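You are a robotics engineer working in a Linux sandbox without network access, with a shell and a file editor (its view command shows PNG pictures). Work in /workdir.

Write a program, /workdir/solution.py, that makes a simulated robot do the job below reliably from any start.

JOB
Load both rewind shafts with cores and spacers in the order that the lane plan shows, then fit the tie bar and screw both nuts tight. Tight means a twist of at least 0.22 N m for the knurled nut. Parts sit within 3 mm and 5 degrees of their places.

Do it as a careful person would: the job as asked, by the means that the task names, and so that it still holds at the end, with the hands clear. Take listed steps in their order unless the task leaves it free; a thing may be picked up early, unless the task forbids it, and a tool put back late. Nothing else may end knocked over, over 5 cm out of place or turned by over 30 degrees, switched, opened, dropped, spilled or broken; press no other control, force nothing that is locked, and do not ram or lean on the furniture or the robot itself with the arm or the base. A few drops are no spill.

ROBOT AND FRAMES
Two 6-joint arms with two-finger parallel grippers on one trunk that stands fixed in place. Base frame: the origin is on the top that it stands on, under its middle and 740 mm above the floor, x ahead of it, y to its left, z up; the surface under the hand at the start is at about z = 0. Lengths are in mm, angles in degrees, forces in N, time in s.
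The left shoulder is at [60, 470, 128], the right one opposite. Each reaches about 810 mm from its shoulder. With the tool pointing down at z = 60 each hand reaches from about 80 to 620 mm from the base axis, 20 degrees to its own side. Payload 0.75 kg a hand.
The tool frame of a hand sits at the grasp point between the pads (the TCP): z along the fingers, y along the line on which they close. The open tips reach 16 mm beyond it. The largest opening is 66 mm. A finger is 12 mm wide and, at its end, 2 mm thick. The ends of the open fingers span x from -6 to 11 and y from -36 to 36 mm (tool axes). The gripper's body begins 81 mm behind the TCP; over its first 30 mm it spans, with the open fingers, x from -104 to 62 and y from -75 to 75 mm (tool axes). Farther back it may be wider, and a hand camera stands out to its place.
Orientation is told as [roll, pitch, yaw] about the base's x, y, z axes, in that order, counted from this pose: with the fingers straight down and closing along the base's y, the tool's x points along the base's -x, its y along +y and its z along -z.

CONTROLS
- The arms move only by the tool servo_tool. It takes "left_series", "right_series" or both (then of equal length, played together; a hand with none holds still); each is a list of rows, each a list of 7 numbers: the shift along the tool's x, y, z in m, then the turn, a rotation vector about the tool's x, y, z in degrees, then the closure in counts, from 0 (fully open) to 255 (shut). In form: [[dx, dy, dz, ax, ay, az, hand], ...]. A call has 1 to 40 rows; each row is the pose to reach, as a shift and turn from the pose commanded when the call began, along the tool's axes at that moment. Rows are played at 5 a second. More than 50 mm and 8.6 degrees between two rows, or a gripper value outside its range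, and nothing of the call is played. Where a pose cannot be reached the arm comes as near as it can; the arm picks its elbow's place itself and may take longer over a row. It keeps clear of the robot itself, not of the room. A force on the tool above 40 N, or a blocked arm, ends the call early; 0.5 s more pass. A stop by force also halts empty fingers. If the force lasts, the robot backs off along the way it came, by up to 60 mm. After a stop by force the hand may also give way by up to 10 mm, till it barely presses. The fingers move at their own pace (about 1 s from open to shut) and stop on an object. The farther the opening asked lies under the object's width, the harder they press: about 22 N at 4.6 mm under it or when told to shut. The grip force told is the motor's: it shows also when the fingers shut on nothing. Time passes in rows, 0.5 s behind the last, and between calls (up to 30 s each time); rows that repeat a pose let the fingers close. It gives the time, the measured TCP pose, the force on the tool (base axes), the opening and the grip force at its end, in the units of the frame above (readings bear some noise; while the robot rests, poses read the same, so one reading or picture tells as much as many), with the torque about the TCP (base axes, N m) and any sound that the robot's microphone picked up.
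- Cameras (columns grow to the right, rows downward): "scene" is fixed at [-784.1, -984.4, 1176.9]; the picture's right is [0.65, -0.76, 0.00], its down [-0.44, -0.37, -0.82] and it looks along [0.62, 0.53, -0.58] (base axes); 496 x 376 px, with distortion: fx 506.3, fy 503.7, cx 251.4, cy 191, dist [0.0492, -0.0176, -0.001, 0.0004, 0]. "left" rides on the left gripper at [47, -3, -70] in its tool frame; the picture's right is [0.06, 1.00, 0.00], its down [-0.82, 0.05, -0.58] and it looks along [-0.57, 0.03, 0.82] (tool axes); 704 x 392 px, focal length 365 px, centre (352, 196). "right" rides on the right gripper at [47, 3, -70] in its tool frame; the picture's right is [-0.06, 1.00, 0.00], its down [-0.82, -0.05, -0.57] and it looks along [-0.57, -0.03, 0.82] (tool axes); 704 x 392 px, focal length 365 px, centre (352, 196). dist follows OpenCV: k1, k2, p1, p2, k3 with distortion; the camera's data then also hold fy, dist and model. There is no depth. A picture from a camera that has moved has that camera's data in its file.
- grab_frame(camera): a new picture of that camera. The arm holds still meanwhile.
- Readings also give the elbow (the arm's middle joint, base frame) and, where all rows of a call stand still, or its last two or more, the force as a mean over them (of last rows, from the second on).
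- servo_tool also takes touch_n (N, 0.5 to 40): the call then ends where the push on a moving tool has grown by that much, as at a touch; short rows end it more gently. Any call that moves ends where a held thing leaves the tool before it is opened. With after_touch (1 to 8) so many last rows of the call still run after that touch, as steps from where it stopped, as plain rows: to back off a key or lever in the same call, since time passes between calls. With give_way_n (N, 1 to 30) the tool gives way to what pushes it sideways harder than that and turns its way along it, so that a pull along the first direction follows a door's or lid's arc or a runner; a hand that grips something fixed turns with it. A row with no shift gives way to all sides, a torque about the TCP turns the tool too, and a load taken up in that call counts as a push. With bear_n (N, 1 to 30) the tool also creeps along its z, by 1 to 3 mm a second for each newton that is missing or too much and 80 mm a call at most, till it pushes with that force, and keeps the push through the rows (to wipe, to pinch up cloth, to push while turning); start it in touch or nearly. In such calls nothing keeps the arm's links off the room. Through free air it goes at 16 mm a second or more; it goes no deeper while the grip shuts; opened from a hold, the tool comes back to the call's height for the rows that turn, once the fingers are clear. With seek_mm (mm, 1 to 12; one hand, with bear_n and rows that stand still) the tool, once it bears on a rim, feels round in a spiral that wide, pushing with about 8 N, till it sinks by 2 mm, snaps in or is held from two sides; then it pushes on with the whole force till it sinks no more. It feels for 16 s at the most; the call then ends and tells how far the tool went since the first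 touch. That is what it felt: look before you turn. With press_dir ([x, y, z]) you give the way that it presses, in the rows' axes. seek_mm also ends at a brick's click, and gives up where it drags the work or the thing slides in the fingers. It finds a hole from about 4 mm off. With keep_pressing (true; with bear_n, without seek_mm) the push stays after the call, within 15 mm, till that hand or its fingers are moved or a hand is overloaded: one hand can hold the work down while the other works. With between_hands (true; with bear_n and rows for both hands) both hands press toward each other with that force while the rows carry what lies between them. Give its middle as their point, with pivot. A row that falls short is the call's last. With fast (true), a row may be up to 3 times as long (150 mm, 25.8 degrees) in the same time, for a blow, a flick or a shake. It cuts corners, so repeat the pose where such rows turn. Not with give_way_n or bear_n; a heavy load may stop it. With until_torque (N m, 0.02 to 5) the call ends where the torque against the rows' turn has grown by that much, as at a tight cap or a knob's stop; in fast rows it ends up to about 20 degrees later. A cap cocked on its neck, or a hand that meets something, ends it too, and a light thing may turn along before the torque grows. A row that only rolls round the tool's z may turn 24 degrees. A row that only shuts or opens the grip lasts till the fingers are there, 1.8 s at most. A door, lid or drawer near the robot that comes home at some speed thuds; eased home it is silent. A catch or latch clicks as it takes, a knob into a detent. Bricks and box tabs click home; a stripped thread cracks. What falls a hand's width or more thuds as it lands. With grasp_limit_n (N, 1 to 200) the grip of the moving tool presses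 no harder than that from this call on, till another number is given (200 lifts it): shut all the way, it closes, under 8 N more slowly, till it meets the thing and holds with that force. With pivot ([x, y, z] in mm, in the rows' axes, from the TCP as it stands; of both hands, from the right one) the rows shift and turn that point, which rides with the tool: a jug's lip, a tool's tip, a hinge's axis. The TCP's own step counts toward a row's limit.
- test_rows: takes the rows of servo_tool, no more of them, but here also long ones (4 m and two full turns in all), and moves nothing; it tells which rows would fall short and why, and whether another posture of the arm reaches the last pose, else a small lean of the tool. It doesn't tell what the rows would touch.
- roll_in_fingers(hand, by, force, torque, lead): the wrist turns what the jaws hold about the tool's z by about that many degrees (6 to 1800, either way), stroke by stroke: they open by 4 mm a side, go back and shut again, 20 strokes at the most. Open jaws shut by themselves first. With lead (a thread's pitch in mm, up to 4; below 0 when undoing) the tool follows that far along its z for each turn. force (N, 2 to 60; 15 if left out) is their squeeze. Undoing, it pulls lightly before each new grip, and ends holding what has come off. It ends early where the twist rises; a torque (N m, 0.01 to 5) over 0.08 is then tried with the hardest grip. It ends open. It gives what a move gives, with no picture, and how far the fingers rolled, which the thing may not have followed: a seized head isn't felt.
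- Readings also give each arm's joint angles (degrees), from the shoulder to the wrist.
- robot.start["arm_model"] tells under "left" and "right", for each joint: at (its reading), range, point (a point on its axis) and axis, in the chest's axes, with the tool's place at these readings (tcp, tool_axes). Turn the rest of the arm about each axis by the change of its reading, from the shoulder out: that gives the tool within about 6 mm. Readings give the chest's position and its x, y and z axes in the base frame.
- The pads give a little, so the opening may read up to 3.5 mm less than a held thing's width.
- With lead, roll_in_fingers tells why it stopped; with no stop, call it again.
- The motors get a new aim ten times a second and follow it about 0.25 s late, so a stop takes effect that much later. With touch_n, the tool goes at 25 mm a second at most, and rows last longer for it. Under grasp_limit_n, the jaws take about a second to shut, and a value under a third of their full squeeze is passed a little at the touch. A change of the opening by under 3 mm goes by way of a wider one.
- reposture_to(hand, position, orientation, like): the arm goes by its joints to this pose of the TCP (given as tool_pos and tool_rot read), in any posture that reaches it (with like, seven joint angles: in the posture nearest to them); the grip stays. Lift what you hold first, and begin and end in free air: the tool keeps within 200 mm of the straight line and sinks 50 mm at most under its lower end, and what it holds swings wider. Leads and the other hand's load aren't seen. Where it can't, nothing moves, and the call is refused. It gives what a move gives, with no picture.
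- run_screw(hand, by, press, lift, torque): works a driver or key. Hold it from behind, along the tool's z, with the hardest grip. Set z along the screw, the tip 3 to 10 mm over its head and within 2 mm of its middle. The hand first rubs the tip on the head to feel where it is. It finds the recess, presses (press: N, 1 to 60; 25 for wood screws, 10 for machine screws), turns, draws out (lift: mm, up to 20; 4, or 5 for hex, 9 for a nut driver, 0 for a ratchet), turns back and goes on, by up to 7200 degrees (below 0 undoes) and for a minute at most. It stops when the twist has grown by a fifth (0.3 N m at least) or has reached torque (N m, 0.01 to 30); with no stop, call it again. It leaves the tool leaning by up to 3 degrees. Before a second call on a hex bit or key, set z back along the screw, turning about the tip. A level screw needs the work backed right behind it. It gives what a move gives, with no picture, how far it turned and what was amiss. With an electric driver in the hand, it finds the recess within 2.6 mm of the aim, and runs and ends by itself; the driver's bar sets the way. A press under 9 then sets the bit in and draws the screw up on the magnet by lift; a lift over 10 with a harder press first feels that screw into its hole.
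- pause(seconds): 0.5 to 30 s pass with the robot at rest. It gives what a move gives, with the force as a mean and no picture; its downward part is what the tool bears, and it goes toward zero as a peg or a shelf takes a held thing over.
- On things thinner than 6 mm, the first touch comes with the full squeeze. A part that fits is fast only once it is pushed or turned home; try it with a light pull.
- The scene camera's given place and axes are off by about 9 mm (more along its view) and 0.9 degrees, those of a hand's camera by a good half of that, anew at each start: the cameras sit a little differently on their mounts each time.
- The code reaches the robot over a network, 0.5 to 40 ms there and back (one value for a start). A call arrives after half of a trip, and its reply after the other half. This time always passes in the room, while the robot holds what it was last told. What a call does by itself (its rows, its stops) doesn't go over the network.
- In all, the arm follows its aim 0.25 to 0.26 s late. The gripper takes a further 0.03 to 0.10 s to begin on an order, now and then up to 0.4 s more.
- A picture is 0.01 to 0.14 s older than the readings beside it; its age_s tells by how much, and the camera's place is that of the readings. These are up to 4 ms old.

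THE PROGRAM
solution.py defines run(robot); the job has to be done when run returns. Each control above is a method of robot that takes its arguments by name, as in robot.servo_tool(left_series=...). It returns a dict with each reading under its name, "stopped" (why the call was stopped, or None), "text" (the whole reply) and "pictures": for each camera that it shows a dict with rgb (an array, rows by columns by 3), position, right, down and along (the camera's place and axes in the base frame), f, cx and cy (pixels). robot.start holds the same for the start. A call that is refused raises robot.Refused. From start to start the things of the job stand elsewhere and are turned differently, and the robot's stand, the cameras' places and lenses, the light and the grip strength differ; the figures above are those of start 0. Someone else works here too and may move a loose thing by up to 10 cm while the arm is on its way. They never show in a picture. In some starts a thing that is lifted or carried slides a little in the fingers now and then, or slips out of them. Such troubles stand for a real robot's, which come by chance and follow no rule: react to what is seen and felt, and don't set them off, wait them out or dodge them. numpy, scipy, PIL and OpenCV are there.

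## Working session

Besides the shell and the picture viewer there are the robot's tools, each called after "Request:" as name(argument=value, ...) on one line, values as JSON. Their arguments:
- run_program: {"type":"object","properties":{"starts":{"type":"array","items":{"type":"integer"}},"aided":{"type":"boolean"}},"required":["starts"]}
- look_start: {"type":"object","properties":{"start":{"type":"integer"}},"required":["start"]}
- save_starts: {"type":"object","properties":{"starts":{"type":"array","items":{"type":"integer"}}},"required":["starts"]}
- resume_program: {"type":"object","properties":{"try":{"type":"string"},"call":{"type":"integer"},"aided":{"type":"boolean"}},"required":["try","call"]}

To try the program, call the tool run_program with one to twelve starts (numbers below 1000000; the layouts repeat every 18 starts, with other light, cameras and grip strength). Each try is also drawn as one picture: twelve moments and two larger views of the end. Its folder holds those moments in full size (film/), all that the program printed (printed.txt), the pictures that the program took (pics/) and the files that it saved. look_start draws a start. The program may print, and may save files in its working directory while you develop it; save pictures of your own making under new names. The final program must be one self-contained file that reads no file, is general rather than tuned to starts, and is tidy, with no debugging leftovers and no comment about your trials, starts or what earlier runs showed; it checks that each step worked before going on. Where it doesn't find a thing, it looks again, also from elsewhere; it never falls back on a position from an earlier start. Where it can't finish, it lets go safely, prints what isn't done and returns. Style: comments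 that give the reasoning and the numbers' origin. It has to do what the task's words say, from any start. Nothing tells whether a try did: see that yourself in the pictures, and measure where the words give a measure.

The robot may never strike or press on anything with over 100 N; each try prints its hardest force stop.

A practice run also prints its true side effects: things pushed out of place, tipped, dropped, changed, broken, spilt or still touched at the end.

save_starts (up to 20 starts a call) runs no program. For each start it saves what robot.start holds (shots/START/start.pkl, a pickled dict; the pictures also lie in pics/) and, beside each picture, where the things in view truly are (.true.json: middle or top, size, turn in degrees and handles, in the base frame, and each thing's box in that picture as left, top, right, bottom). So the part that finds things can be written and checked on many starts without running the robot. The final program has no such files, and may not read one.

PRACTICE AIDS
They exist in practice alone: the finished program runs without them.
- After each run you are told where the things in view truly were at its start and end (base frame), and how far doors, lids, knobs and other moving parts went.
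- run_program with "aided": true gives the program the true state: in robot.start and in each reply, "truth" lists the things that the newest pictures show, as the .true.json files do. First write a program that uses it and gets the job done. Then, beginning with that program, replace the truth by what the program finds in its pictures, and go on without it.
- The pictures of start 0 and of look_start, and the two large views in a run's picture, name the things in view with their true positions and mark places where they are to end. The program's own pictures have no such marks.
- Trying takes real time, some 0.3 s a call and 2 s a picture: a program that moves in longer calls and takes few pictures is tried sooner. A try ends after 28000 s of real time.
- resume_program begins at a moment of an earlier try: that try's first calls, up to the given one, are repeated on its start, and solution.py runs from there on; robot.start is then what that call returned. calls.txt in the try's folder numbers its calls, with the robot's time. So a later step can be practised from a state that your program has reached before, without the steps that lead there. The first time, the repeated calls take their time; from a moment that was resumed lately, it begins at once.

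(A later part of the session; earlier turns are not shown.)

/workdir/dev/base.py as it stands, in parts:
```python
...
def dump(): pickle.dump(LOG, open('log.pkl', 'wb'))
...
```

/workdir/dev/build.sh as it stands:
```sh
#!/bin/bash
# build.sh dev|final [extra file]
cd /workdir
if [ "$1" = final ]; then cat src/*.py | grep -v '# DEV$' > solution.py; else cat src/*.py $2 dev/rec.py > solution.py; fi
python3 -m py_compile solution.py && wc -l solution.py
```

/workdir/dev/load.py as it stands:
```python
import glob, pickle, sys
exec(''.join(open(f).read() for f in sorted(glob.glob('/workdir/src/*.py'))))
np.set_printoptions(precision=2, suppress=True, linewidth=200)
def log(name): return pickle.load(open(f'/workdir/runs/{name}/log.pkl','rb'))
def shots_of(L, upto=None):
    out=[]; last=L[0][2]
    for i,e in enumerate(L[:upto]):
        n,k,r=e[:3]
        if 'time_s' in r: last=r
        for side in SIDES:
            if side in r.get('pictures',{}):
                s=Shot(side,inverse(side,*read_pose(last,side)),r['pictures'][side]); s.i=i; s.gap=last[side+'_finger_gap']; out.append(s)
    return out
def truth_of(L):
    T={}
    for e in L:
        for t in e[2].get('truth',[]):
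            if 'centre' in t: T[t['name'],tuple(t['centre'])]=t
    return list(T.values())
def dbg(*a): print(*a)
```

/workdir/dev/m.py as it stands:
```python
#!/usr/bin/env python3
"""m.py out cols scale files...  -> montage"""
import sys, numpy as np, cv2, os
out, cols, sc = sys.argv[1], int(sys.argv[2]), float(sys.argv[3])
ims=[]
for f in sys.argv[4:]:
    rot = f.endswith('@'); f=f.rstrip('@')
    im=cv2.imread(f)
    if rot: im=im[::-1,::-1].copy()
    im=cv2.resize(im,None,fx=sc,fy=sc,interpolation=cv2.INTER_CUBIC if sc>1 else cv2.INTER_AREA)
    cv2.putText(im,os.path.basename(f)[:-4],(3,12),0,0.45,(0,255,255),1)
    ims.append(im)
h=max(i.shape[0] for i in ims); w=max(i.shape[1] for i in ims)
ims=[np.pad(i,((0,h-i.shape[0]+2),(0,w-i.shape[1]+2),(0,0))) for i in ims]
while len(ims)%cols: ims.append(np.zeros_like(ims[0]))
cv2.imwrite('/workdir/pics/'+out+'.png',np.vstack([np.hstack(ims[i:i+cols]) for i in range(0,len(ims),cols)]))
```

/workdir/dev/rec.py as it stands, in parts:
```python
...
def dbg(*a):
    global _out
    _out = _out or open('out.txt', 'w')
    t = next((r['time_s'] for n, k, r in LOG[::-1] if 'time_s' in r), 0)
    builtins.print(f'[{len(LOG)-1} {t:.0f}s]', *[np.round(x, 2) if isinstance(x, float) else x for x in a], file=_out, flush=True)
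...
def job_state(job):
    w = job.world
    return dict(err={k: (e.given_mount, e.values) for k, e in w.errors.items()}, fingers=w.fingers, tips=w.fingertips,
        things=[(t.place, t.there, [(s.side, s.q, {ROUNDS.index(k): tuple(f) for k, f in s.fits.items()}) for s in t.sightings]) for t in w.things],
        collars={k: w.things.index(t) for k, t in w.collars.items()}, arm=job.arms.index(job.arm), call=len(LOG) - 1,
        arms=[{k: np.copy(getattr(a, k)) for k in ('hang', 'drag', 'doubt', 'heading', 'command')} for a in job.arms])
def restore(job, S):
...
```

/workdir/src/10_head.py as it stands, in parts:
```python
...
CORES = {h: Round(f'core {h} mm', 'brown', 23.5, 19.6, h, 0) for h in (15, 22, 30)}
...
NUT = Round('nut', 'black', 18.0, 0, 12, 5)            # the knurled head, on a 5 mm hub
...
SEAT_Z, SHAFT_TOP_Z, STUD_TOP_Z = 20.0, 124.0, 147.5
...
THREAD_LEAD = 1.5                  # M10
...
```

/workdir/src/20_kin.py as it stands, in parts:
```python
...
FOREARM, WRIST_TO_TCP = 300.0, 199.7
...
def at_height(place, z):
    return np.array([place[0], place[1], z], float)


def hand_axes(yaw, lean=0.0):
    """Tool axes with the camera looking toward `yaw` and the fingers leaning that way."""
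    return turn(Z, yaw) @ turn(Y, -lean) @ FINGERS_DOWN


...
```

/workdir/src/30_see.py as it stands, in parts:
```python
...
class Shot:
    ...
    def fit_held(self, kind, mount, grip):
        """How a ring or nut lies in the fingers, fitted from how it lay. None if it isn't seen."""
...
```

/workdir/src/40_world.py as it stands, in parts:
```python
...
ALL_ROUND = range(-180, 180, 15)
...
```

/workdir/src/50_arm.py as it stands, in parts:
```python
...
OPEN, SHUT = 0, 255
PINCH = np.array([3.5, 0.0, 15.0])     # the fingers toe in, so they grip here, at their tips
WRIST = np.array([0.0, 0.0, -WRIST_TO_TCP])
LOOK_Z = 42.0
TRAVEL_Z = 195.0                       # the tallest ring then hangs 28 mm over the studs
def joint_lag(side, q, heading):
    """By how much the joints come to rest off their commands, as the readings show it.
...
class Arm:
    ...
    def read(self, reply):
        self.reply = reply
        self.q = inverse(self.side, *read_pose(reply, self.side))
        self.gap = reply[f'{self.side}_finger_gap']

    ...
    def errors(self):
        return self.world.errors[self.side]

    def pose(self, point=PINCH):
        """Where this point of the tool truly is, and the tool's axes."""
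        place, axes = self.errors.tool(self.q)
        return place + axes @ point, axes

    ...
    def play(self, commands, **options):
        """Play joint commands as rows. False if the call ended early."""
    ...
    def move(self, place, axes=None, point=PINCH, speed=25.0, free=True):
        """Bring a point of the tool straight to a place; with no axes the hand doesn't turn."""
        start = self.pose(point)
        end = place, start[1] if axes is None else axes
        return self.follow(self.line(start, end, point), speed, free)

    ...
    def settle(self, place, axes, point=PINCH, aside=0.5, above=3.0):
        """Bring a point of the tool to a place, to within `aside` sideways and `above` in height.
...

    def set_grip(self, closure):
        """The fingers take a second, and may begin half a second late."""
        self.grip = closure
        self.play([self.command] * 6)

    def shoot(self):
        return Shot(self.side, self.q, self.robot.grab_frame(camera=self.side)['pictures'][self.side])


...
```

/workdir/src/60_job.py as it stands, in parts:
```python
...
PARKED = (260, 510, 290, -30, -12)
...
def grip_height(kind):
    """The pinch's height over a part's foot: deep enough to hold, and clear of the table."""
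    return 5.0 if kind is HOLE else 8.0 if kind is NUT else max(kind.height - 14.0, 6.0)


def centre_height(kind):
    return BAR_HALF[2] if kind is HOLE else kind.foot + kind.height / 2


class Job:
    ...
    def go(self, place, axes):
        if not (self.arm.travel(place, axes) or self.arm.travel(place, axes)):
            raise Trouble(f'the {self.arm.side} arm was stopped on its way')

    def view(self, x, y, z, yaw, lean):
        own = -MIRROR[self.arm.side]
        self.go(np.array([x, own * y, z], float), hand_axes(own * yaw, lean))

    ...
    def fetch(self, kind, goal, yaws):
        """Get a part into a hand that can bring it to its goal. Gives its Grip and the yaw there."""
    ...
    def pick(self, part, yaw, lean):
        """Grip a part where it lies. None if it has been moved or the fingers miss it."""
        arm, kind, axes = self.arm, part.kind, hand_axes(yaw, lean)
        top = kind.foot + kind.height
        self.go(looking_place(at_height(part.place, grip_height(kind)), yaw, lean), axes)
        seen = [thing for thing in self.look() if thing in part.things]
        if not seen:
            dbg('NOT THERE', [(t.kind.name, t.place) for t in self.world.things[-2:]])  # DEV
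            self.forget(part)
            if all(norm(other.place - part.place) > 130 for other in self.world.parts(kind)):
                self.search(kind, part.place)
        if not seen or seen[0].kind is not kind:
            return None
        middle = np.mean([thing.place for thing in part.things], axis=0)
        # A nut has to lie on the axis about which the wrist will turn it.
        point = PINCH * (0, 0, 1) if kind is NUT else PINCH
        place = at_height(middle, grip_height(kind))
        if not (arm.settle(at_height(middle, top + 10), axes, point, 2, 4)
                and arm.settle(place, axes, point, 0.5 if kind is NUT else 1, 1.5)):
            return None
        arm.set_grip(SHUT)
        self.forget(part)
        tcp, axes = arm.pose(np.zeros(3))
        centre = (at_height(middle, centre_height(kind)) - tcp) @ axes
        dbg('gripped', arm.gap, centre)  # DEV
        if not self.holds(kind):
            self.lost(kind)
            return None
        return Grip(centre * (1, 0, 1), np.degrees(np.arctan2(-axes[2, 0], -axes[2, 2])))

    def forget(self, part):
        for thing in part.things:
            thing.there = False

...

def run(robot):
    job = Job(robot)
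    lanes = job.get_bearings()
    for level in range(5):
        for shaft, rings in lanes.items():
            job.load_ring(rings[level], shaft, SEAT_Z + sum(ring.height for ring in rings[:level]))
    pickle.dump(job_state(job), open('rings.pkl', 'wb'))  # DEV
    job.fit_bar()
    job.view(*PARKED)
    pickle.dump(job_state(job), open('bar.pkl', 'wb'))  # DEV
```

View /workdir/pics/a.png

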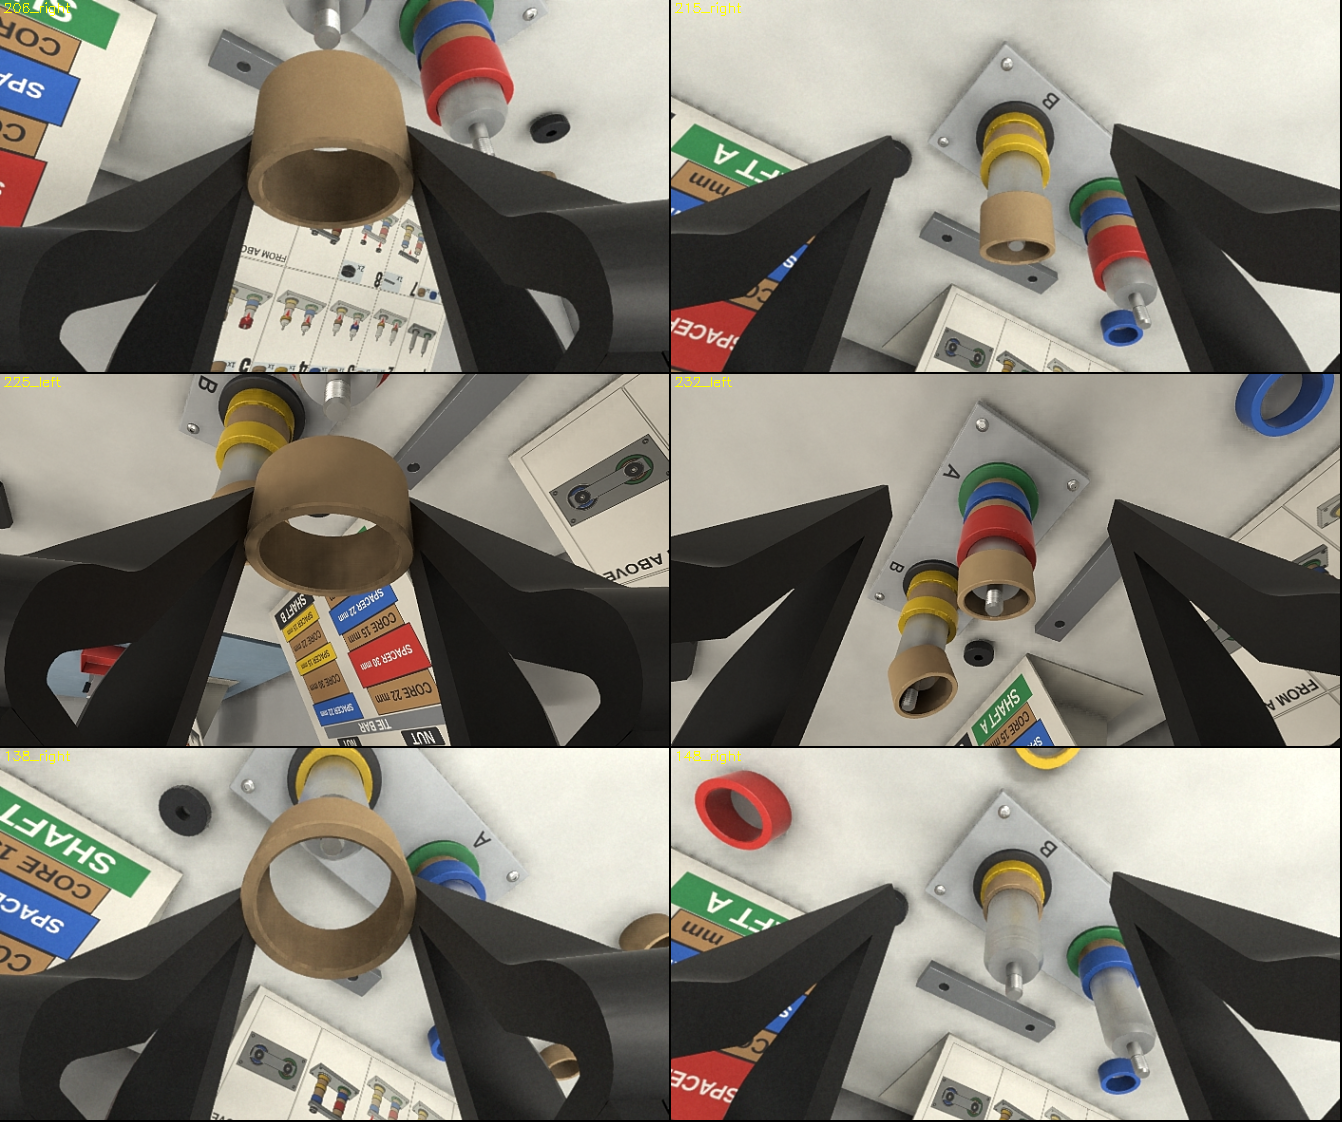

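```bash
cd /workdir && python3 - <<'E'
import re
p='dev/rec.py'; s=open(p).read()
s=s.replace("('hang', 'drag', 'doubt', 'heading', 'command')","('extra_lag', 'heading', 'command')")
open(p,'w').write(s)
p='src/50_arm.py'; s=open(p).read()
s=s.replace('''    def set_grip(self, closure):
        """The fingers take a second, and may begin half a second late."""
        self.grip = closure
        self.play([self.command] * 6)
''','''    def set_grip(self, closure, squeeze=200):
        """The fingers take a second, and may begin half a second late."""
        self.grip = closure
        self.play([self.command] * 6, grasp_limit_n=squeeze)
''')
s=s.replace("WRIST = np.array([0.0, 0.0, -WRIST_TO_TCP])\n","")
open(p,'w').write(s)
p='src/60_job.py'; s=open(p).read()
s=s.replace("        arm.set_grip(SHUT)\n        self.forget(part)","        arm.set_grip(SHUT, 8 if kind in CORES.values() else 200)\n        self.forget(part)")
s=s.replace("dbg('gripped', arm.gap, centre)","dbg('gripped', arm.gap, arm.reply[f'{arm.side}_grip_force'], centre)")
s=s.replace('''

def run(robot):''','''
    def screw_nut(self, shaft):
        axis = self.world.collars[shaft].place
        goal = [at_height(axis, z + grip_height(NUT)) for z in (136, STUD_TOP_Z + 5)]
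        grip, yaw = self.fetch(NUT, goal, ALL_ROUND)
        arm = self.arm
        axes = hand_axes(yaw)
        self.go(at_height(axis, TRAVEL_Z), axes)
        grip = arm.shoot().fit_held(NUT, arm.errors.mount, grip) or grip
        axis = self.world.collars[shaft].place
        arm.settle(at_height(axis, STUD_TOP_Z + 6 + centre_height(NUT)), axes, grip.centre, 0.4)
        arm.shoot()
        end = at_height(axis, STUD_TOP_Z - 6 + centre_height(NUT))
        arm.move(end, None, grip.centre, speed=3, free=False)
        dbg('lowered', arm.pose(grip.centre)[0] - end, arm.reply[f'{arm.side}_force'], arm.gap)  # DEV
        arm.shoot()
        for _ in range(3):
            arm.read(self.robot.roll_in_fingers(hand=arm.side, by=1080, lead=THREAD_LEAD, torque=0.35))
            dbg(arm.reply['text'])
            dbg('rolled', arm.pose(grip.centre)[0] - end)
            arm.shoot()
            if arm.reply['stopped']: break
        arm.command = arm.q - joint_lag(arm.side, arm.q, 0 * arm.heading)
        arm.set_grip(OPEN)
        arm.shoot()


def run(robot):''')
s=s.replace('''    job.view(*PARKED)
    pickle.dump(job_state(job), open('bar.pkl', 'wb'))  # DEV''','''    pickle.dump(job_state(job), open('bar.pkl', 'wb'))  # DEV
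    for shaft in lanes:
        job.screw_nut(shaft)
    job.view(*PARKED)
''')
open(p,'w').write(s)
E
dev/build.sh dev
```

```text
1212 solution.py
```

Request:
run_program(starts=[5,13,2,3], aided=true)

```text
start 5: the program ran to its end; ended at 844 s after 347 calls; force stops 0; side effects: none; picture: runs/010_start5/film.png
truly, at the start (base frame, mm): narrow core middle [72.0, -106.0, 8.0], turned 11.0 degrees; narrow spacer middle [249.0, -323.0, 8.0], turned -21.0 degrees; medium spacer middle [387.0, -297.0, 11.0], turned 81.0 degrees; medium core middle [423.0, 255.0, 11.0], turned 72.0 degrees; narrow core middle [176.0, -147.0, 8.0], turned -8.0 degrees; narrow spacer middle [258.0, -237.0, 8.0], turned 22.0 degrees; wide spacer middle [447.0, -376.0, 15.0], turned 169.0 degrees; wide core middle [268.0, 145.0, 15.0], turned 2.0 degrees; medium core middle [364.0, -455.0, 11.0], turned 110.0 degrees; medium spacer middle [490.0, 119.0, 11.0], turned -48.0 degrees; tie bar middle [499.0, -97.0, 6.0], turned 96.0 degrees; knurled nut middle [365.0, 139.0, 9.0], turned -7.0 degrees; knurled nut middle [456.0, -251.0, 9.0], turned 88.0 degrees; leaflet middle [666.0, 110.0, 133.0], turned -89.0 degrees; lane plan middle [622.0, -398.0, 133.0], turned -85.0 degrees
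truly, at the end (base frame, mm): narrow core middle [364.0, -62.0, 64.0], turned 85.0 degrees; narrow spacer middle [364.0, -178.0, 27.0], turned -25.0 degrees; medium spacer middle [364.0, -62.0, 46.0], turned 74.0 degrees; medium core middle [364.0, -62.0, 113.0], turned 43.0 degrees; narrow core middle [364.0, -62.0, 27.0], turned -29.0 degrees; narrow spacer middle [364.0, -178.0, 64.0], turned 82.0 degrees; wide spacer middle [364.0, -62.0, 87.0], turned -172.0 degrees; wide core middle [364.0, -178.0, 87.0], turned -29.0 degrees; medium core middle [364.0, -178.0, 46.0], turned 154.0 degrees; medium spacer middle [364.0, -178.0, 113.0], turned -93.0 degrees; tie bar middle [364.0, -121.0, 130.0], turned 90.0 degrees; knurled nut middle [364.0, -178.0, 147.0], turned -35.0 degrees; knurled nut middle [364.0, -62.0, 152.0], turned 34.0 degrees; lane plan middle [622.0, -398.0, 133.0], turned -85.0 degrees

start 13: the program crashed; ended at 727 s after 296 calls; force stops 0; side effects: none; picture: runs/010_start13/film.png
truly, at the start (base frame, mm): narrow core middle [446.0, -36.0, 8.0], turned -126.0 degrees; medium spacer middle [361.0, -370.0, 11.0], turned -123.0 degrees; medium core middle [215.0, 291.0, 11.0], turned -13.0 degrees; narrow core middle [293.0, 278.0, 8.0], turned 105.0 degrees; narrow spacer middle [59.0, -203.0, 8.0], turned -175.0 degrees; wide spacer middle [369.0, -237.0, 15.0], turned 96.0 degrees; wide core middle [434.0, 103.0, 15.0], turned 159.0 degrees; medium core middle [445.0, -190.0, 11.0], turned -31.0 degrees; medium spacer middle [422.0, 262.0, 11.0], turned 161.0 degrees; tie bar middle [137.0, 55.0, 6.0], turned -119.0 degrees; knurled nut middle [355.0, -149.0, 9.0], turned 37.0 degrees; leaflet middle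 [609.0, 255.0, 133.0], turned -93.0 degrees; lane plan middle [602.0, -186.0, 133.0], turned -90.0 degrees
truly, at the end (base frame, mm): narrow core middle [314.0, 88.0, 64.0], turned -141.0 degrees; narrow spacer middle [314.0, -28.0, 27.0], turned 126.0 degrees; medium spacer middle [314.0, -28.0, 113.0], turned -2.0 degrees; medium core middle [314.0, 88.0, 113.0], turned -28.0 degrees; narrow core middle [314.0, 88.0, 27.0], turned 96.0 degrees; narrow spacer middle [314.0, -28.0, 64.0], turned 155.0 degrees; wide spacer middle [314.0, 88.0, 87.0], turned 111.0 degrees; wide core middle [314.0, -28.0, 87.0], turned 130.0 degrees; medium core middle [314.0, -28.0, 46.0], turned -11.0 degrees; medium spacer middle [314.0, 88.0, 46.0], turned 143.0 degrees; tie bar middle [315.0, 30.0, 130.0], turned -90.0 degrees; knurled nut middle [99.0, 338.0, 9.0], turned 107.0 degrees; knurled nut middle [314.0, 88.0, 152.0], turned -19.0 degrees; leaflet middle [609.0, 255.0, 133.0], turned -93.0 degrees; lane plan middle [602.0, -186.0, 133.0], turned -90.0 degrees
Traceback (most recent call last):
  File "solution.py", line 1194, in run
    try: _run(Rec(robot))
         ~~~~^^^^^^^^^^^^
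  File "solution.py", line 1169, in run
    job.screw_nut(shaft)
    ~~~~~~~~~~~~~^^^^^^^
  File "solution.py", line 1136, in screw_nut
    grip, yaw = self.fetch(NUT, goal, ALL_ROUND)
                ~~~~~~~~~~^^^^^^^^^^^^^^^^^^^^^^
  File "solution.py", line 990, in fetch
    part, arm, yaw, lean, goal_yaw = self.plan(kind, goal, yaws)
                                     ~~~~~~~~~^^^^^^^^^^^^^^^^^^
  File "solution.py", line 975, in plan
    raise Trouble(f'no hand can get at the {kind.name}')
<run_path>.Trouble: no hand can get at the nut

start 2: the program ran to its end; ended at 668 s after 315 calls; force stops 0; side effects: none; picture: runs/010_start2/film.png
truly, at the start (base frame, mm): narrow core middle [90.0, -85.0, 8.0], turned -42.0 degrees; narrow spacer middle [249.0, -170.0, 8.0], turned -165.0 degrees; medium spacer middle [285.0, -388.0, 11.0], turned 67.0 degrees; medium core middle [59.0, 139.0, 11.0], turned 17.0 degrees; narrow core middle [246.0, -33.0, 8.0], turned -164.0 degrees; narrow spacer middle [360.0, -239.0, 8.0], turned -64.0 degrees; wide spacer middle [466.0, -214.0, 15.0], turned 58.0 degrees; wide core middle [231.0, 58.0, 15.0], turned -149.0 degrees; medium core middle [420.0, -391.0, 11.0], turned -73.0 degrees; medium spacer middle [457.0, 324.0, 11.0], turned 112.0 degrees; tie bar middle [492.0, 96.0, 6.0], turned 104.0 degrees; knurled nut middle [301.0, 191.0, 9.0], turned -117.0 degrees; knurled nut middle [531.0, -78.0, 9.0], turned 65.0 degrees; leaflet middle [663.0, 230.0, 133.0], turned -90.0 degrees
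truly, at the end (base frame, mm): narrow core middle [364.0, 38.0, 27.0], turned -24.0 degrees; narrow spacer middle [364.0, -78.0, 64.0], turned 150.0 degrees; medium spacer middle [364.0, -78.0, 113.0], turned 97.0 degrees; medium core middle [364.0, 38.0, 113.0], turned 32.0 degrees; narrow core middle [364.0, 38.0, 64.0], turned -75.0 degrees; narrow spacer middle [364.0, -78.0, 27.0], turned -49.0 degrees; wide spacer middle [364.0, 38.0, 87.0], turned 44.0 degrees; wide core middle [364.0, -78.0, 87.0], turned 180.0 degrees; medium core middle [364.0, -78.0, 46.0], turned -118.0 degrees; medium spacer middle [364.0, 38.0, 46.0], turned 98.0 degrees; tie bar middle [364.0, -21.0, 130.0], turned 90.0 degrees; knurled nut middle [364.0, 38.0, 152.0], turned 77.0 degrees; knurled nut middle [364.0, -78.0, 152.0], turned -77.0 degrees

start 3: the program crashed; ended at 264 s after 136 calls; force stops 0; side effects: none; picture: runs/010_start3/film.png
truly, at the start (base frame, mm): narrow core middle [207.0, 48.0, 8.0], turned 141.0 degrees; narrow spacer middle [357.0, -357.0, 8.0], turned -98.0 degrees; medium spacer middle [156.0, -71.0, 11.0], turned 137.0 degrees; medium core middle [85.0, 324.0, 11.0], turned -151.0 degrees; narrow core middle [391.0, 160.0, 8.0], turned 30.0 degrees; narrow spacer middle [508.0, -308.0, 8.0], turned 97.0 degrees; wide spacer middle [408.0, -205.0, 15.0], turned 37.0 degrees; wide core middle [372.0, 274.0, 15.0], turned 59.0 degrees; medium core middle [450.0, -10.0, 11.0], turned -87.0 degrees; medium spacer middle [459.0, 313.0, 11.0], turned 128.0 degrees; tie bar middle [263.0, -250.0, 6.0], turned 161.0 degrees; knurled nut middle [299.0, 286.0, 9.0], turned -128.0 degrees; knurled nut middle [464.0, 58.0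, 9.0], turned -105.0 degrees; leaflet middle [632.0, 210.0, 133.0], turned -90.0 degrees
truly, at the end (base frame, mm): narrow core middle [269.0, 56.0, 8.0], turned 139.0 degrees; narrow spacer middle [364.0, -78.0, 28.0], turned -66.0 degrees; medium spacer middle [364.0, 38.0, 46.0], turned 153.0 degrees; medium core middle [85.0, 324.0, 11.0], turned -151.0 degrees; narrow core middle [364.0, 38.0, 28.0], turned 19.0 degrees; narrow spacer middle [508.0, -308.0, 8.0], turned 97.0 degrees; wide spacer middle [408.0, -205.0, 15.0], turned 37.0 degrees; wide core middle [372.0, 274.0, 15.0], turned 59.0 degrees; medium core middle [450.0, -10.0, 11.0], turned -87.0 degrees; medium spacer middle [459.0, 313.0, 11.0], turned 128.0 degrees; tie bar middle [263.0, -250.0, 6.0], turned 161.0 degrees; knurled nut middle [299.0, 286.0, 9.0], turned -128.0 degrees; knurled nut middle [464.0, 58.0, 9.0], turned -105.0 degrees
Traceback (most recent call last):
  File "solution.py", line 1194, in run
    try: _run(Rec(robot))
         ~~~~^^^^^^^^^^^^
  File "solution.py", line 1164, in run
    job.load_ring(rings[level], shaft, SEAT_Z + sum(ring.height for ring in rings[:level]))
    ~~~~~~~~~~~~~^^^^^^^^^^^^^^^^^^^^^^^^^^^^^^^^^^^^^^^^^^^^^^^^^^^^^^^^^^^^^^^^^^^^^^^^^^
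  File "solution.py", line 1077, in load_ring
    grip, yaw = self.fetch(kind, goal, ALL_ROUND)
                ~~~~~~~~~~^^^^^^^^^^^^^^^^^^^^^^^
  File "solution.py", line 992, in fetch
    grip = self.pick(part, yaw, lean)
  File "solution.py", line 1003, in pick
    self.go(looking_place(at_height(part.place, grip_height(kind)), yaw, lean), axes)
    ~~~~~~~^^^^^^^^^^^^^^^^^^^^^^^^^^^^^^^^^^^^^^^^^^^^^^^^^^^^^^^^^^^^^^^^^^^^^^^^^^
  File "solution.py", line 894, in go
    raise Trouble(f'the {self.arm.side} arm was stopped on its way')
<run_path>.Trouble: the left arm was stopped on its way
```

```bash
cd /workdir && grep -E 'STOP|NOT TH|LOST' runs/010_start*/out.txt | cut -c1-600; grep -E 'plan' runs/010_start3/out.txt | tail -2; for s in 5 13 2; do echo $s; grep -E 'gripped|lowered|held core' runs/010_start$s/out.txt | grep -A2 -E 'gripped 4[0-7]' | grep -v '^--' | cut -c1-110; done; sed -n '/plan tie/,$p' runs/010_start2/out.txt | grep -vE 'settle|^(left|right)_(joint|elbow|fing|grip)|^chest' | cut -c1-400
```

```text
runs/010_start13/out.txt:[67 122s] STOPPED stopped in row 9 (left hand): the held thing left the tool; the commanded pose is now the measured one ['time_s: 121.8', "left joints allow a turn about the tool's z of: [170.0, -170.0]", 'stopped in row 9 (left hand): the held thing left the tool; the commanded pose is now the measured one']
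runs/010_start13/out.txt:[105 202s] NOT THERE [('spacer 22 mm', array([ 368.27, -368.  ])), ('core 22 mm', array([ 460.8, -114.6]))]
runs/010_start2/out.txt:[57 104s] NOT THERE [('spacer 30 mm', array([ 467.42, -216.66])), ('spacer 15 mm', array([ 249.64, -175.57]))]
runs/010_start3/out.txt:[57 104s] NOT THERE [('spacer 30 mm', array([ 414.18, -205.28])), ('core 15 mm', array([274.34,  57.35]))]
runs/010_start3/out.txt:[126 240s] NOT THERE [('spacer 15 mm', array([ 516.35, -307.61])), ('core 15 mm', array([272.5 ,  55.36]))]
runs/010_start3/out.txt:[134 260s] STOPPED None ['time_s: 259.7', "left hand out of reach, approached as far as the arm can: row 7 (row 7: the arm would meet the robot's body; short by 10.0 mm and 0.0 degrees)", "left joints allow a turn about the tool's z of: [60.0, 0.0]"]
runs/010_start3/out.txt:[136 264s] STOPPED None ['time_s: 263.8', "left hand out of reach, approached as far as the arm can: row 7 (row 7: the arm would meet the robot's body; short by 6.0 mm and 0.0 degrees)", "left joints allow a turn about the tool's z of: [60.0, 0.0]"]
runs/010_start5/out.txt:[69 121s] STOPPED stopped in row 10 (right hand): the held thing left the tool; the commanded pose is now the measured one ['time_s: 121.4', "right joints allow a turn about the tool's z of: [180.0, -160.0]", 'stopped in row 10 (right hand): the held thing left the tool; the commanded pose is now the measured one']
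[121 225s] plan core 22 mm 7.89 [273.9   58.06] right [-165, 0, 45]
[131 250s] plan core 22 mm 14.26 [ 88.9  324.42] left [-45, 0, None]
5
[59 105s] gripped 45.5 8.7 [ 2.21 -0.44 12.01]
[61 109s] held core 15 mm [ 2.21 -0.   12.01  0.05] [ 2.61 -0.11 10.79  1.06] 670 0.41
[69 121s] lowered [-0.25 -0.48 17.68] [-3.3, -4.6, -10.6] 37.7
[110 201s] gripped 45.1 7.8 [ 3.04 -0.15 11.43]
[112 205s] held core 22 mm [ 3.04 -0.   11.43 -0.02] [ 3.32 -0.15 10.83  0.85] 686 0.4
[122 221s] lowered [-0.31 -0.43  1.14] [2.4, 2.2, 3.5] 45.1
[132 241s] gripped 45.9 8.0 [ 3.8   1.01 12.06]
[134 245s] held core 15 mm [ 3.8   0.   12.06 -0.02] [ 4.39 -0.11 11.76  1.23] 693 0.42
[139 254s] lowered [-0.29 -0.95  0.99] [0.6, 1.2, 3.7] 45.9
[189 345s] gripped 45.1 7.2 [ 2.15 -0.01 13.67]
[191 349s] held core 30 mm [ 2.15 -0.   13.67 23.9 ] [ 2.31 -0.13 11.45 23.28] 373 0.33
[197 359s] lowered [-0.21 -0.19  2.81] [2.0, 1.1, 3.7] 44.8
[208 382s] gripped 45.1 7.0 [ 1.65  0.45 12.25]
[210 386s] held core 22 mm [ 1.65  0.   12.25 24.  ] [ 1.37 -0.03 10.76 25.16] 447 0.47
[220 402s] lowered [-0.05  1.19 -0.82] [0.5, -0.5, 3.9] 44.8
13
[60 110s] gripped 46.0 8.3 [ 4.24  0.68 11.95]
[62 113s] held core 15 mm [ 4.24  0.   11.95 -0.07] [ 4.6   0.12 10.88  0.83] 690 0.42
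[67 122s] lowered [-0.1   0.75 16.89] [-0.3, 1.2, -7.6] 37.8
[111 216s] gripped 45.2 8.7 [ 2.79 -0.22 10.37]
[113 219s] held core 22 mm [ 2.79 -0.   10.37  0.03] [ 3.42 -0.02  9.06  0.81] 619 0.4
[117 227s] lowered [-0.45 -0.23  0.89] [-1.3, -0.5, 8.7] 45.2
[131 258s] gripped 45.6 8.0 [ 2.59  1.06 15.08]
[133 261s] held core 15 mm [ 2.59  0.   15.08 15.99] [ 1.39  0.15 13.45 17.  ] 668 0.46
[138 270s] lowered [0.04 0.17 2.96] [0.8, -1.6, 3.0] 45.6
[184 362s] gripped 45.2 7.8 [ 3.   -1.18 14.77]
[186 366s] held core 30 mm [ 3.   -0.   14.77  8.17] [ 3.34  0.14 14.04  8.95] 646 0.38
[189 372s] lowered [-0.32  0.47  1.93] [0.9, -4.1, 3.4] 45.2
[200 392s] gripped 46.0 8.5 [ 2.29 -0.07 11.44]
[202 395s] held core 22 mm [ 2.29 -0.   11.44 -0.1 ] [ 2.44  0.1  11.11  0.78] 668 0.39
[211 409s] lowered [-0.33  0.61 -1.2 ] [0.8, -3.1, 3.4] 46.0
2
[65 121s] gripped 46.1 6.8 [ 3.99  0.41 12.02]
[67 126s] held core 15 mm [ 3.99  0.   12.02 -0.06] [ 4.41  0.14 10.37  1.17] 704 0.38
[70 133s] lowered [0.2  0.05 2.01] [-5.0, 7.6, 5.5] 46.0
[113 224s] gripped 44.8 6.3 [ 5.07 -0.44 10.56]
[115 228s] held core 22 mm [ 5.07 -0.   10.56  0.02] [ 4.68 -0.24 10.13  1.02] 661 0.4
[123 241s] lowered [-0.61 -0.47 -0.7 ] [0.2, 0.6, 12.3] 44.8
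[135 269s] gripped 44.8 7.5 [ 3.78 -0.93 12.54]
[137 274s] held core 15 mm [ 3.78 -0.   12.54  0.02] [ 4.42  0.16 10.53  1.55] 669 0.39
[141 282s] lowered [-0.33  0.48 -0.24] [2.4, -1.6, 3.5] 44.8
[184 365s] gripped 44.8 6.3 [ 2.32 -0.06 10.55]
[186 369s] held core 30 mm [ 2.32 -0.   10.55 -0.24] [ 2.96 -0.1   9.7   0.6 ] 639 0.37
[192 379s] lowered [-0.11 -0.26 -3.52] [2.1, 4.0, 3.5] 44.8
[204 404s] gripped 46.1 6.7 [ 5.13 -0.03 12.14]
[206 408s] held core 22 mm [ 5.13 -0.   12.14 -0.08] [ 4.47  0.11 11.83  1.12] 674 0.35
[210 416s] lowered [-0.01  0.13  4.34] [8.0, -11.6, 2.5] 46.1
[229 451s] plan tie bar 7.91 [493.4   94.37] left [np.float64(-76.72699811185124), 16, np.float64(269.8805920844204)]
[237 469s] gripped 33.6 23.1 [ 3.19 -0.08 13.38]
[245 481s] lowered [-0.3  -0.89  2.6 ] [9.9, -13.1, 1.5] 33.6
[248 483s] plan nut 2.12 [301.94 189.61] left [-45, 0, -60]
[256 498s] gripped 34.0 23.0 [ 0.49 -0.14 11.48]
[258 501s] held nut [ 0.49 -0.   11.48 -0.61] [ 0.28  0.11 12.57  3.24] 270 0.43
[270 518s] lowered [-0.2   0.42  3.68] [10.9, -13.8, 5.3] 34.0
[272 555s] time_s: 554.6
left_tool_pos: [362.8, 40.6, 207.6]
left_tool_rot: [0.4, -2.1, -114.1]
left_force: [-5.4, 8.1, -5.5]
left_moment: [-0.17, -0.12, 0.01]
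right_tool_pos: [260.3, -500.5, 303.5]
right_tool_rot: [1.4, 9.9, 30.6]
right_force: [-0.3, -0.2, 0.0]
right_moment: [-0.03, 0.01, -0.02]
stopped: the force on the tool changed by as much as was asked; the commanded pose is now the measured one
fingers rolled: 150.0
strokes: 2
[272 555s] rolled [-1.3   2.27 44.54]
[275 556s] plan nut 12.59 [532.07 -80.25] right [30, 16, None]
[289 583s] gripped 34.8 22.9 [ 0.25  0.27 12.66]
[289 583s] put down [ 355. -225.   11.] 30
[296 599s] plan nut 2.19 [ 354.34 -224.2 ] right [45, 0, 45]
[303 611s] gripped 34.3 23.0 [-1.56 -0.42 11.33]
[305 614s] held nut [-1.56 -0.   11.33 -0.56] [-0.74  0.08 10.89  1.47] 173 0.34
[309 620s] lowered [-0.35 -0.25  3.68] [7.1, 9.5, 5.7] 34.2
[311 662s] time_s: 661.9
left_tool_pos: [257.8, 506.2, 302.6]
left_tool_rot: [-0.2, 10.2, -27.1]
left_force: [0.5, 0.4, 0.3]
left_moment: [-0.01, -0.01, 0.01]
right_tool_pos: [360.4, -81.5, 210.5]
right_tool_rot: [1.3, 3.4, -52.1]
right_force: [-4.6, -6.0, -5.7]
right_moment: [0.22, -0.11, 0.01]
stopped: the force on the tool changed by as much as was asked; the commanded pose is now the measured one
fingers rolled: 141.0
strokes: 3
[311 662s] rolled [-0.71 -3.67 46.49]
[315 668s] real 501.86 cpu 44.6
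```

```bash
cd /workdir && sed -n '/plan tie/,$p' runs/010_start5/out.txt | grep -vE 'settle|^left|^right_(joint|elbow|fing|grip)|^chest' | cut -c1-300; tail -25 runs/010_start5/calls.txt | cut -c1-150; ls runs/010_start5/pics/*.png | tail -24 | xargs -n1 basename | tr '\n' ' '
```

```text
[257 472s] plan tie bar 5.75 [502.1  -93.57] right [np.float64(96.02100011463995), 0, np.float64(90.40306477819401)]
[263 483s] gripped 33.3 33.1 [ 3.51 -1.09 11.3 ]
[278 503s] lowered [-0.44 -0.49  2.29] [1.7, 1.6, 1.4] 33.3
[281 506s] plan nut 1.78 [ 459.68 -248.16] right [-45, 0, 60]
[289 522s] gripped 33.7 32.5 [ 0.87 -0.46 11.26]
[292 528s] held nut [ 0.87 -0.   11.26  0.12] [ 0.31 -0.07 13.85  5.3 ] 193 0.34
[301 540s] lowered [-0.3  -0.79  3.35] [9.9, 11.4, 4.6] 33.7
[303 584s] time_s: 584.1
right_tool_pos: [366.5, -67.4, 183.2]
right_tool_rot: [0.5, -2.1, -85.3]
right_force: [-4.7, -5.8, -4.5]
right_moment: [0.14, -0.15, 0.03]
stopped: the force on the tool changed by as much as was asked; the commanded pose is now the measured one
fingers rolled: 161.0
strokes: 3
[303 584s] rolled [-1.43 -0.2  17.65]
[306 586s] plan nut 10.18 [365.14 142.09] left [-45, 0, None]
[315 606s] gripped 34.4 32.8 [-0.2  -0.51 11.3 ]
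[315 606s] put down [230. -75.  11.] -30
[322 622s] plan nut 2.12 [229.91 -76.13] right [60, 0, 45]
[330 640s] gripped 34.0 32.7 [ 0.75 -0.14 11.74]
[332 644s] held nut [ 0.75 -0.   11.74  0.59] [ 0.91 -0.12 10.9   1.4 ] 159 0.33
[336 650s] lowered [-0.41 -0.29  3.58] [1.3, 0.8, 14.2] 34.0
[338 710s] time_s: 710.2
right_tool_pos: [367.4, -183.3, 171.0]
right_tool_rot: [-0.4, -2.4, -103.8]
right_force: [2.0, 1.8, 2.8]
right_mean force: [1.86, 1.45, 1.4]
right_moment: [-0.09, 0.19, 0.01]
fingers rolled: 330.0
strokes: 8
[338 710s] rolled [0.3  0.6  8.21]
[340 775s] time_s: 774.6
right_tool_pos: [365.5, -183.3, 166.3]
right_tool_rot: [-0.5, -3.1, -101.7]
right_force: [-2.3, -1.8, -1.2]
right_mean force: [-1.99, -2.28, -2.65]
right_moment: [0.07, 0.04, 0.05]
fingers rolled: 480.0
strokes: 6
[340 775s] rolled [-1.74  0.48  3.38]
[342 835s] time_s: 835.2
right_tool_pos: [366.3, -183.6, 162.6]
right_tool_rot: [0.3, -3.4, -113.5]
right_force: [-2.0, -1.6, -2.8]
right_mean force: [-1.67, -1.98, -2.79]
right_moment: [0.21, -0.16, 0.01]
fingers rolled: 670.0
strokes: 6
[342 835s] rolled [-0.75  0.08 -0.37]
[347 844s] real 620.85 cpu 39.32
323 627.0 s servo_tool
324 631.2 s servo_tool
325 633.8 s servo_tool
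326 633.8 s grab_frame
327 635.4 s servo_tool
328 636.9 s servo_tool
329 638.2 s servo_tool
330 640.5 s servo_tool
331 643.9 s servo_tool
332 643.9 s grab_frame
333 645.7 s servo_tool
334 647.1 s servo_tool
335 647.1 s grab_frame
336 650.2 s servo_tool
337 650.3 s grab_frame
338 710.2 s roll_in_fingers
339 710.2 s grab_frame
340 774.6 s roll_in_fingers
341 774.6 s grab_frame
342 835.2 s roll_in_fingers
343 835.2 s grab_frame
344 837.6 s servo_tool
345 837.6 s grab_frame
346 840.6 s servo_tool
347 843.6 s servo_tool
290_right.png 299_right.png 302_right.png 307_right.png 309_right.png 320_right.png 322_right.png 324_right.png 329_right.png 336_right.png 345_right.png 347_right.png 350_right.png 352_right.png 356_left.png 369_left.png 373_right.png 379_right.png 382_right.png 385_right.png 388_right.png 391_right.png 394_right.png 396_right.png 
```

```bash
cd /workdir && P=runs/010_start5/pics; python3 dev/m.py a 3 0.7 $P/{307,309,320,322,324,336,345,347,350,382,385,394}_right.png; python3 - <<'E'
exec(open('dev/load.py').read())
L=log('010_start5')
for i in (300,301,302,303,304,335,336,337,338,339,340,341,342,343,345):
    print(i,L[i][0],[(t['centre'],t['yaw'],t['tilt'],t['foot_top_z']) for t in L[i][2].get('truth',[]) if 'nut' in t['name'] and t['centre'][2]>100])
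print({k:v for k,v in L[340][2].items() if k not in('truth','text','pictures') and 'left' not in k})
E
```

```text
300 grab_frame [([364.0, -62.0, 162.0], -166.0, 4, [152.0, 172.0])]
301 servo_tool [([364.0, -62.0, 153.0], -166.0, 0, [144.0, 161.0])]
302 grab_frame [([364.0, -62.0, 153.0], -166.0, 0, [144.0, 161.0])]
303 roll_in_fingers [([364.0, -62.0, 152.0], 34.0, 0, [144.0, 161.0])]
304 grab_frame [([364.0, -62.0, 152.0], 34.0, 0, [144.0, 161.0])]
335 grab_frame [([364.0, -178.0, 162.0], -5.0, 1, [153.0, 171.0]), ([364.0, -62.0, 152.0], 34.0, 0, [144.0, 161.0])]
336 servo_tool [([364.0, -178.0, 153.0], -5.0, 0, [144.0, 161.0]), ([364.0, -62.0, 152.0], 34.0, 0, [144.0, 161.0])]
337 grab_frame [([364.0, -178.0, 153.0], -5.0, 0, [144.0, 161.0]), ([364.0, -62.0, 152.0], 34.0, 0, [144.0, 161.0])]
338 roll_in_fingers [([364.0, -178.0, 152.0], 28.0, 0, [143.0, 160.0]), ([364.0, -62.0, 152.0], 34.0, 0, [144.0, 161.0])]
339 grab_frame [([364.0, -178.0, 152.0], 28.0, 0, [143.0, 160.0]), ([364.0, -62.0, 152.0], 34.0, 0, [144.0, 161.0])]
340 roll_in_fingers [([364.0, -178.0, 150.0], -88.0, 0, [141.0, 158.0]), ([364.0, -62.0, 152.0], 34.0, 0, [144.0, 161.0])]
341 grab_frame [([364.0, -178.0, 150.0], -88.0, 0, [141.0, 158.0]), ([364.0, -62.0, 152.0], 34.0, 0, [144.0, 161.0])]
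342 roll_in_fingers [([364.0, -178.0, 147.0], -35.0, 0, [138.0, 155.0]), ([364.0, -62.0, 152.0], 34.0, 0, [144.0, 161.0])]
343 grab_frame [([364.0, -178.0, 147.0], -35.0, 0, [138.0, 155.0]), ([364.0, -62.0, 152.0], 34.0, 0, [144.0, 161.0])]
345 grab_frame [([364.0, -178.0, 147.0], -35.0, 0, [138.0, 155.0]), ([364.0, -62.0, 152.0], 34.0, 0, [144.0, 161.0])]
{'stopped': None, 'time_s': 774.6, 'right_tool_pos': [365.5, -183.3, 166.3], 'right_tool_rot': [-0.5, -3.1, -101.7], 'right_force': [-2.3, -1.8, -1.2], 'right_mean force': [-1.99, -2.28, -2.65], 'right_moment': [0.07, 0.04, 0.05], 'right_finger_gap': 52.2, 'right_grip_force': 0.1, 'right_joint angles': [43.8, 14.2, 0.0, 83.1, -1.3, 85.5, 145.6], 'right_elbow': [155.1, -379.0, 404.0], 'chest position': [-0.0, 0.1, 128.0], 'chest axes': [[1.0, 0.0, 0.0], [0.0, 1.0, 0.0], [0.0, 0.0, 1.0]], 'fingers rolled': 480.0, 'strokes': 6}
```

View /workdir/pics/a.png

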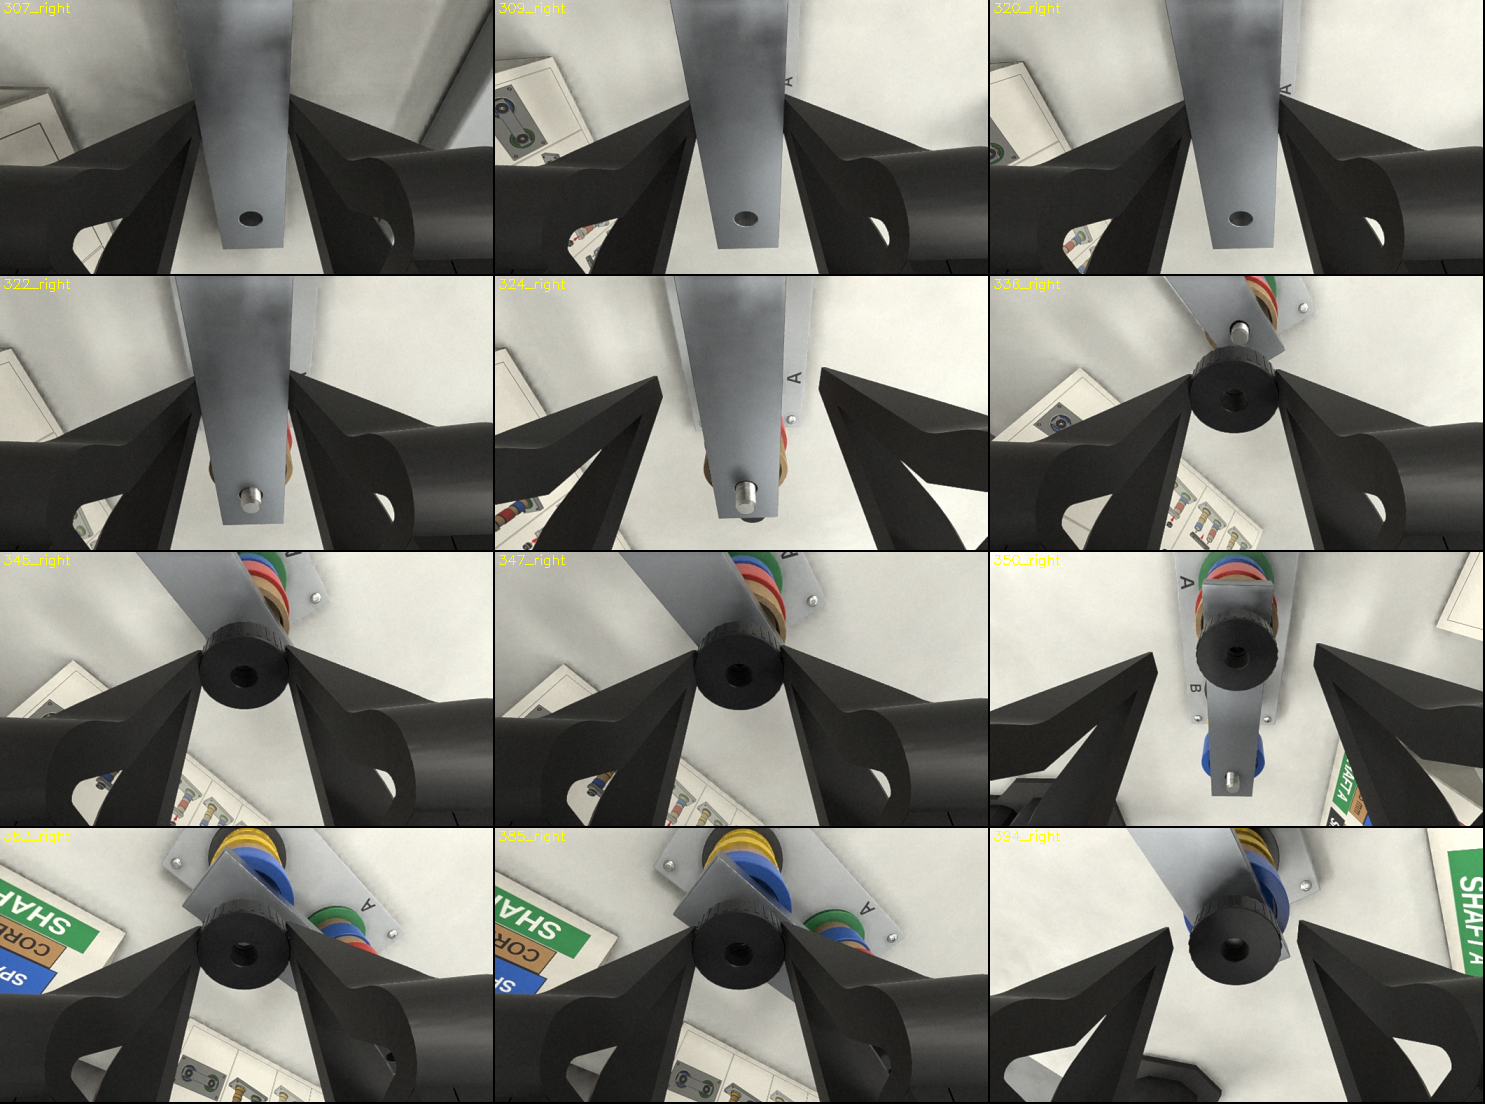

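```bash
cd /workdir && cat > solution.py <<'E'
import numpy as np
def run(robot):
    out=open('out.txt','w')
    def go(tag,rows,**k):
        r=robot.servo_tool(right_series=rows,**k)
        T=[(t['centre'],t['yaw'],t['tilt']) for t in r.get('truth',[]) if 'nut' in t['name'] and t['centre'][2]>100]
        extra=[l for l in r['text'].split('\n') if not l.startswith(('left','right','chest','time'))]
        print(tag,r['time_s'],r['right_tool_pos'],'q6',r['right_joint angles'][-1],'M',r['right_moment'][2],'F',r['right_force'],r['right_finger_gap'],r['right_grip_force'],T,extra,file=out,flush=True)
        return r
    def roll(tag,by,dz,g,step=24,**k):
        n=int(np.ceil(abs(by)/step))
        return go(tag,[[0,0,dz/1000*min(i,n)/n,0,0,by*min(i,n)/n,g] for i in range(1,n+2)],**k)
    robot.grab_frame(camera='right')
    r=go('lim',[[0,0,0,0,0,0,255]]*2,grasp_limit_n=10)
    r=roll('fwd',155-r['right_joint angles'][-1],0,255)
    for i in range(8):
        go('open',[[0,0,0,0,0,0,60]]*3)
        roll('back',-155-r['right_joint angles'][-1],0,60)
        go('shut',[[0,0,0.001*(i>0),0,0,0,255]]*4)
        r=roll('fwd',310,0,255,until_torque=0.12)
        if r['stopped']: break
    go('hard',[[0,0,0,0,0,0,255]]*3,grasp_limit_n=200)
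    for i in range(24):
        r=roll('step',2,0,255)
    go('open',[[0,0,0,0,0,0,0]]*6)
    robot.grab_frame(camera='right')
E
```

```text
(no output)
```

Request:
resume_program(try="010_start5", call=301, aided=true)

```text
start 5: the program ran to its end; ended at 612 s after 46 calls; force stops 0; side effects: none; picture: runs/011_start5/film.png
truly, at the start (base frame, mm): narrow core middle [72.0, -106.0, 8.0], turned 11.0 degrees; narrow spacer middle [249.0, -323.0, 8.0], turned -21.0 degrees; medium spacer middle [387.0, -297.0, 11.0], turned 81.0 degrees; medium core middle [423.0, 255.0, 11.0], turned 72.0 degrees; narrow core middle [176.0, -147.0, 8.0], turned -8.0 degrees; narrow spacer middle [258.0, -237.0, 8.0], turned 22.0 degrees; wide spacer middle [447.0, -376.0, 15.0], turned 169.0 degrees; wide core middle [268.0, 145.0, 15.0], turned 2.0 degrees; medium core middle [364.0, -455.0, 11.0], turned 110.0 degrees; medium spacer middle [490.0, 119.0, 11.0], turned -48.0 degrees; tie bar middle [499.0, -97.0, 6.0], turned 96.0 degrees; knurled nut middle [365.0, 139.0, 9.0], turned -7.0 degrees; knurled nut middle [456.0, -251.0, 9.0], turned 88.0 degrees; leaflet middle [666.0, 110.0, 133.0], turned -89.0 degrees; lane plan middle [622.0, -398.0, 133.0], turned -85.0 degrees
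truly, at the end (base frame, mm): narrow core middle [364.0, -62.0, 64.0], turned 85.0 degrees; narrow spacer middle [364.0, -178.0, 27.0], turned -25.0 degrees; medium spacer middle [364.0, -62.0, 46.0], turned 74.0 degrees; medium core middle [364.0, -62.0, 113.0], turned 43.0 degrees; narrow core middle [364.0, -62.0, 27.0], turned -29.0 degrees; narrow spacer middle [364.0, -178.0, 64.0], turned 82.0 degrees; wide spacer middle [364.0, -62.0, 87.0], turned -172.0 degrees; wide core middle [364.0, -178.0, 87.0], turned -29.0 degrees; medium core middle [364.0, -178.0, 46.0], turned 154.0 degrees; medium spacer middle [364.0, -178.0, 113.0], turned -93.0 degrees; tie bar middle [364.0, -121.0, 130.0], turned 90.0 degrees; knurled nut middle [365.0, 139.0, 9.0], turned -7.0 degrees; knurled nut middle [364.0, -62.0, 147.0], turned -68.0 degrees; leaflet middle [666.0, 110.0, 133.0], turned -89.0 degrees; lane plan middle [622.0, -398.0, 133.0], turned -85.0 degrees
```

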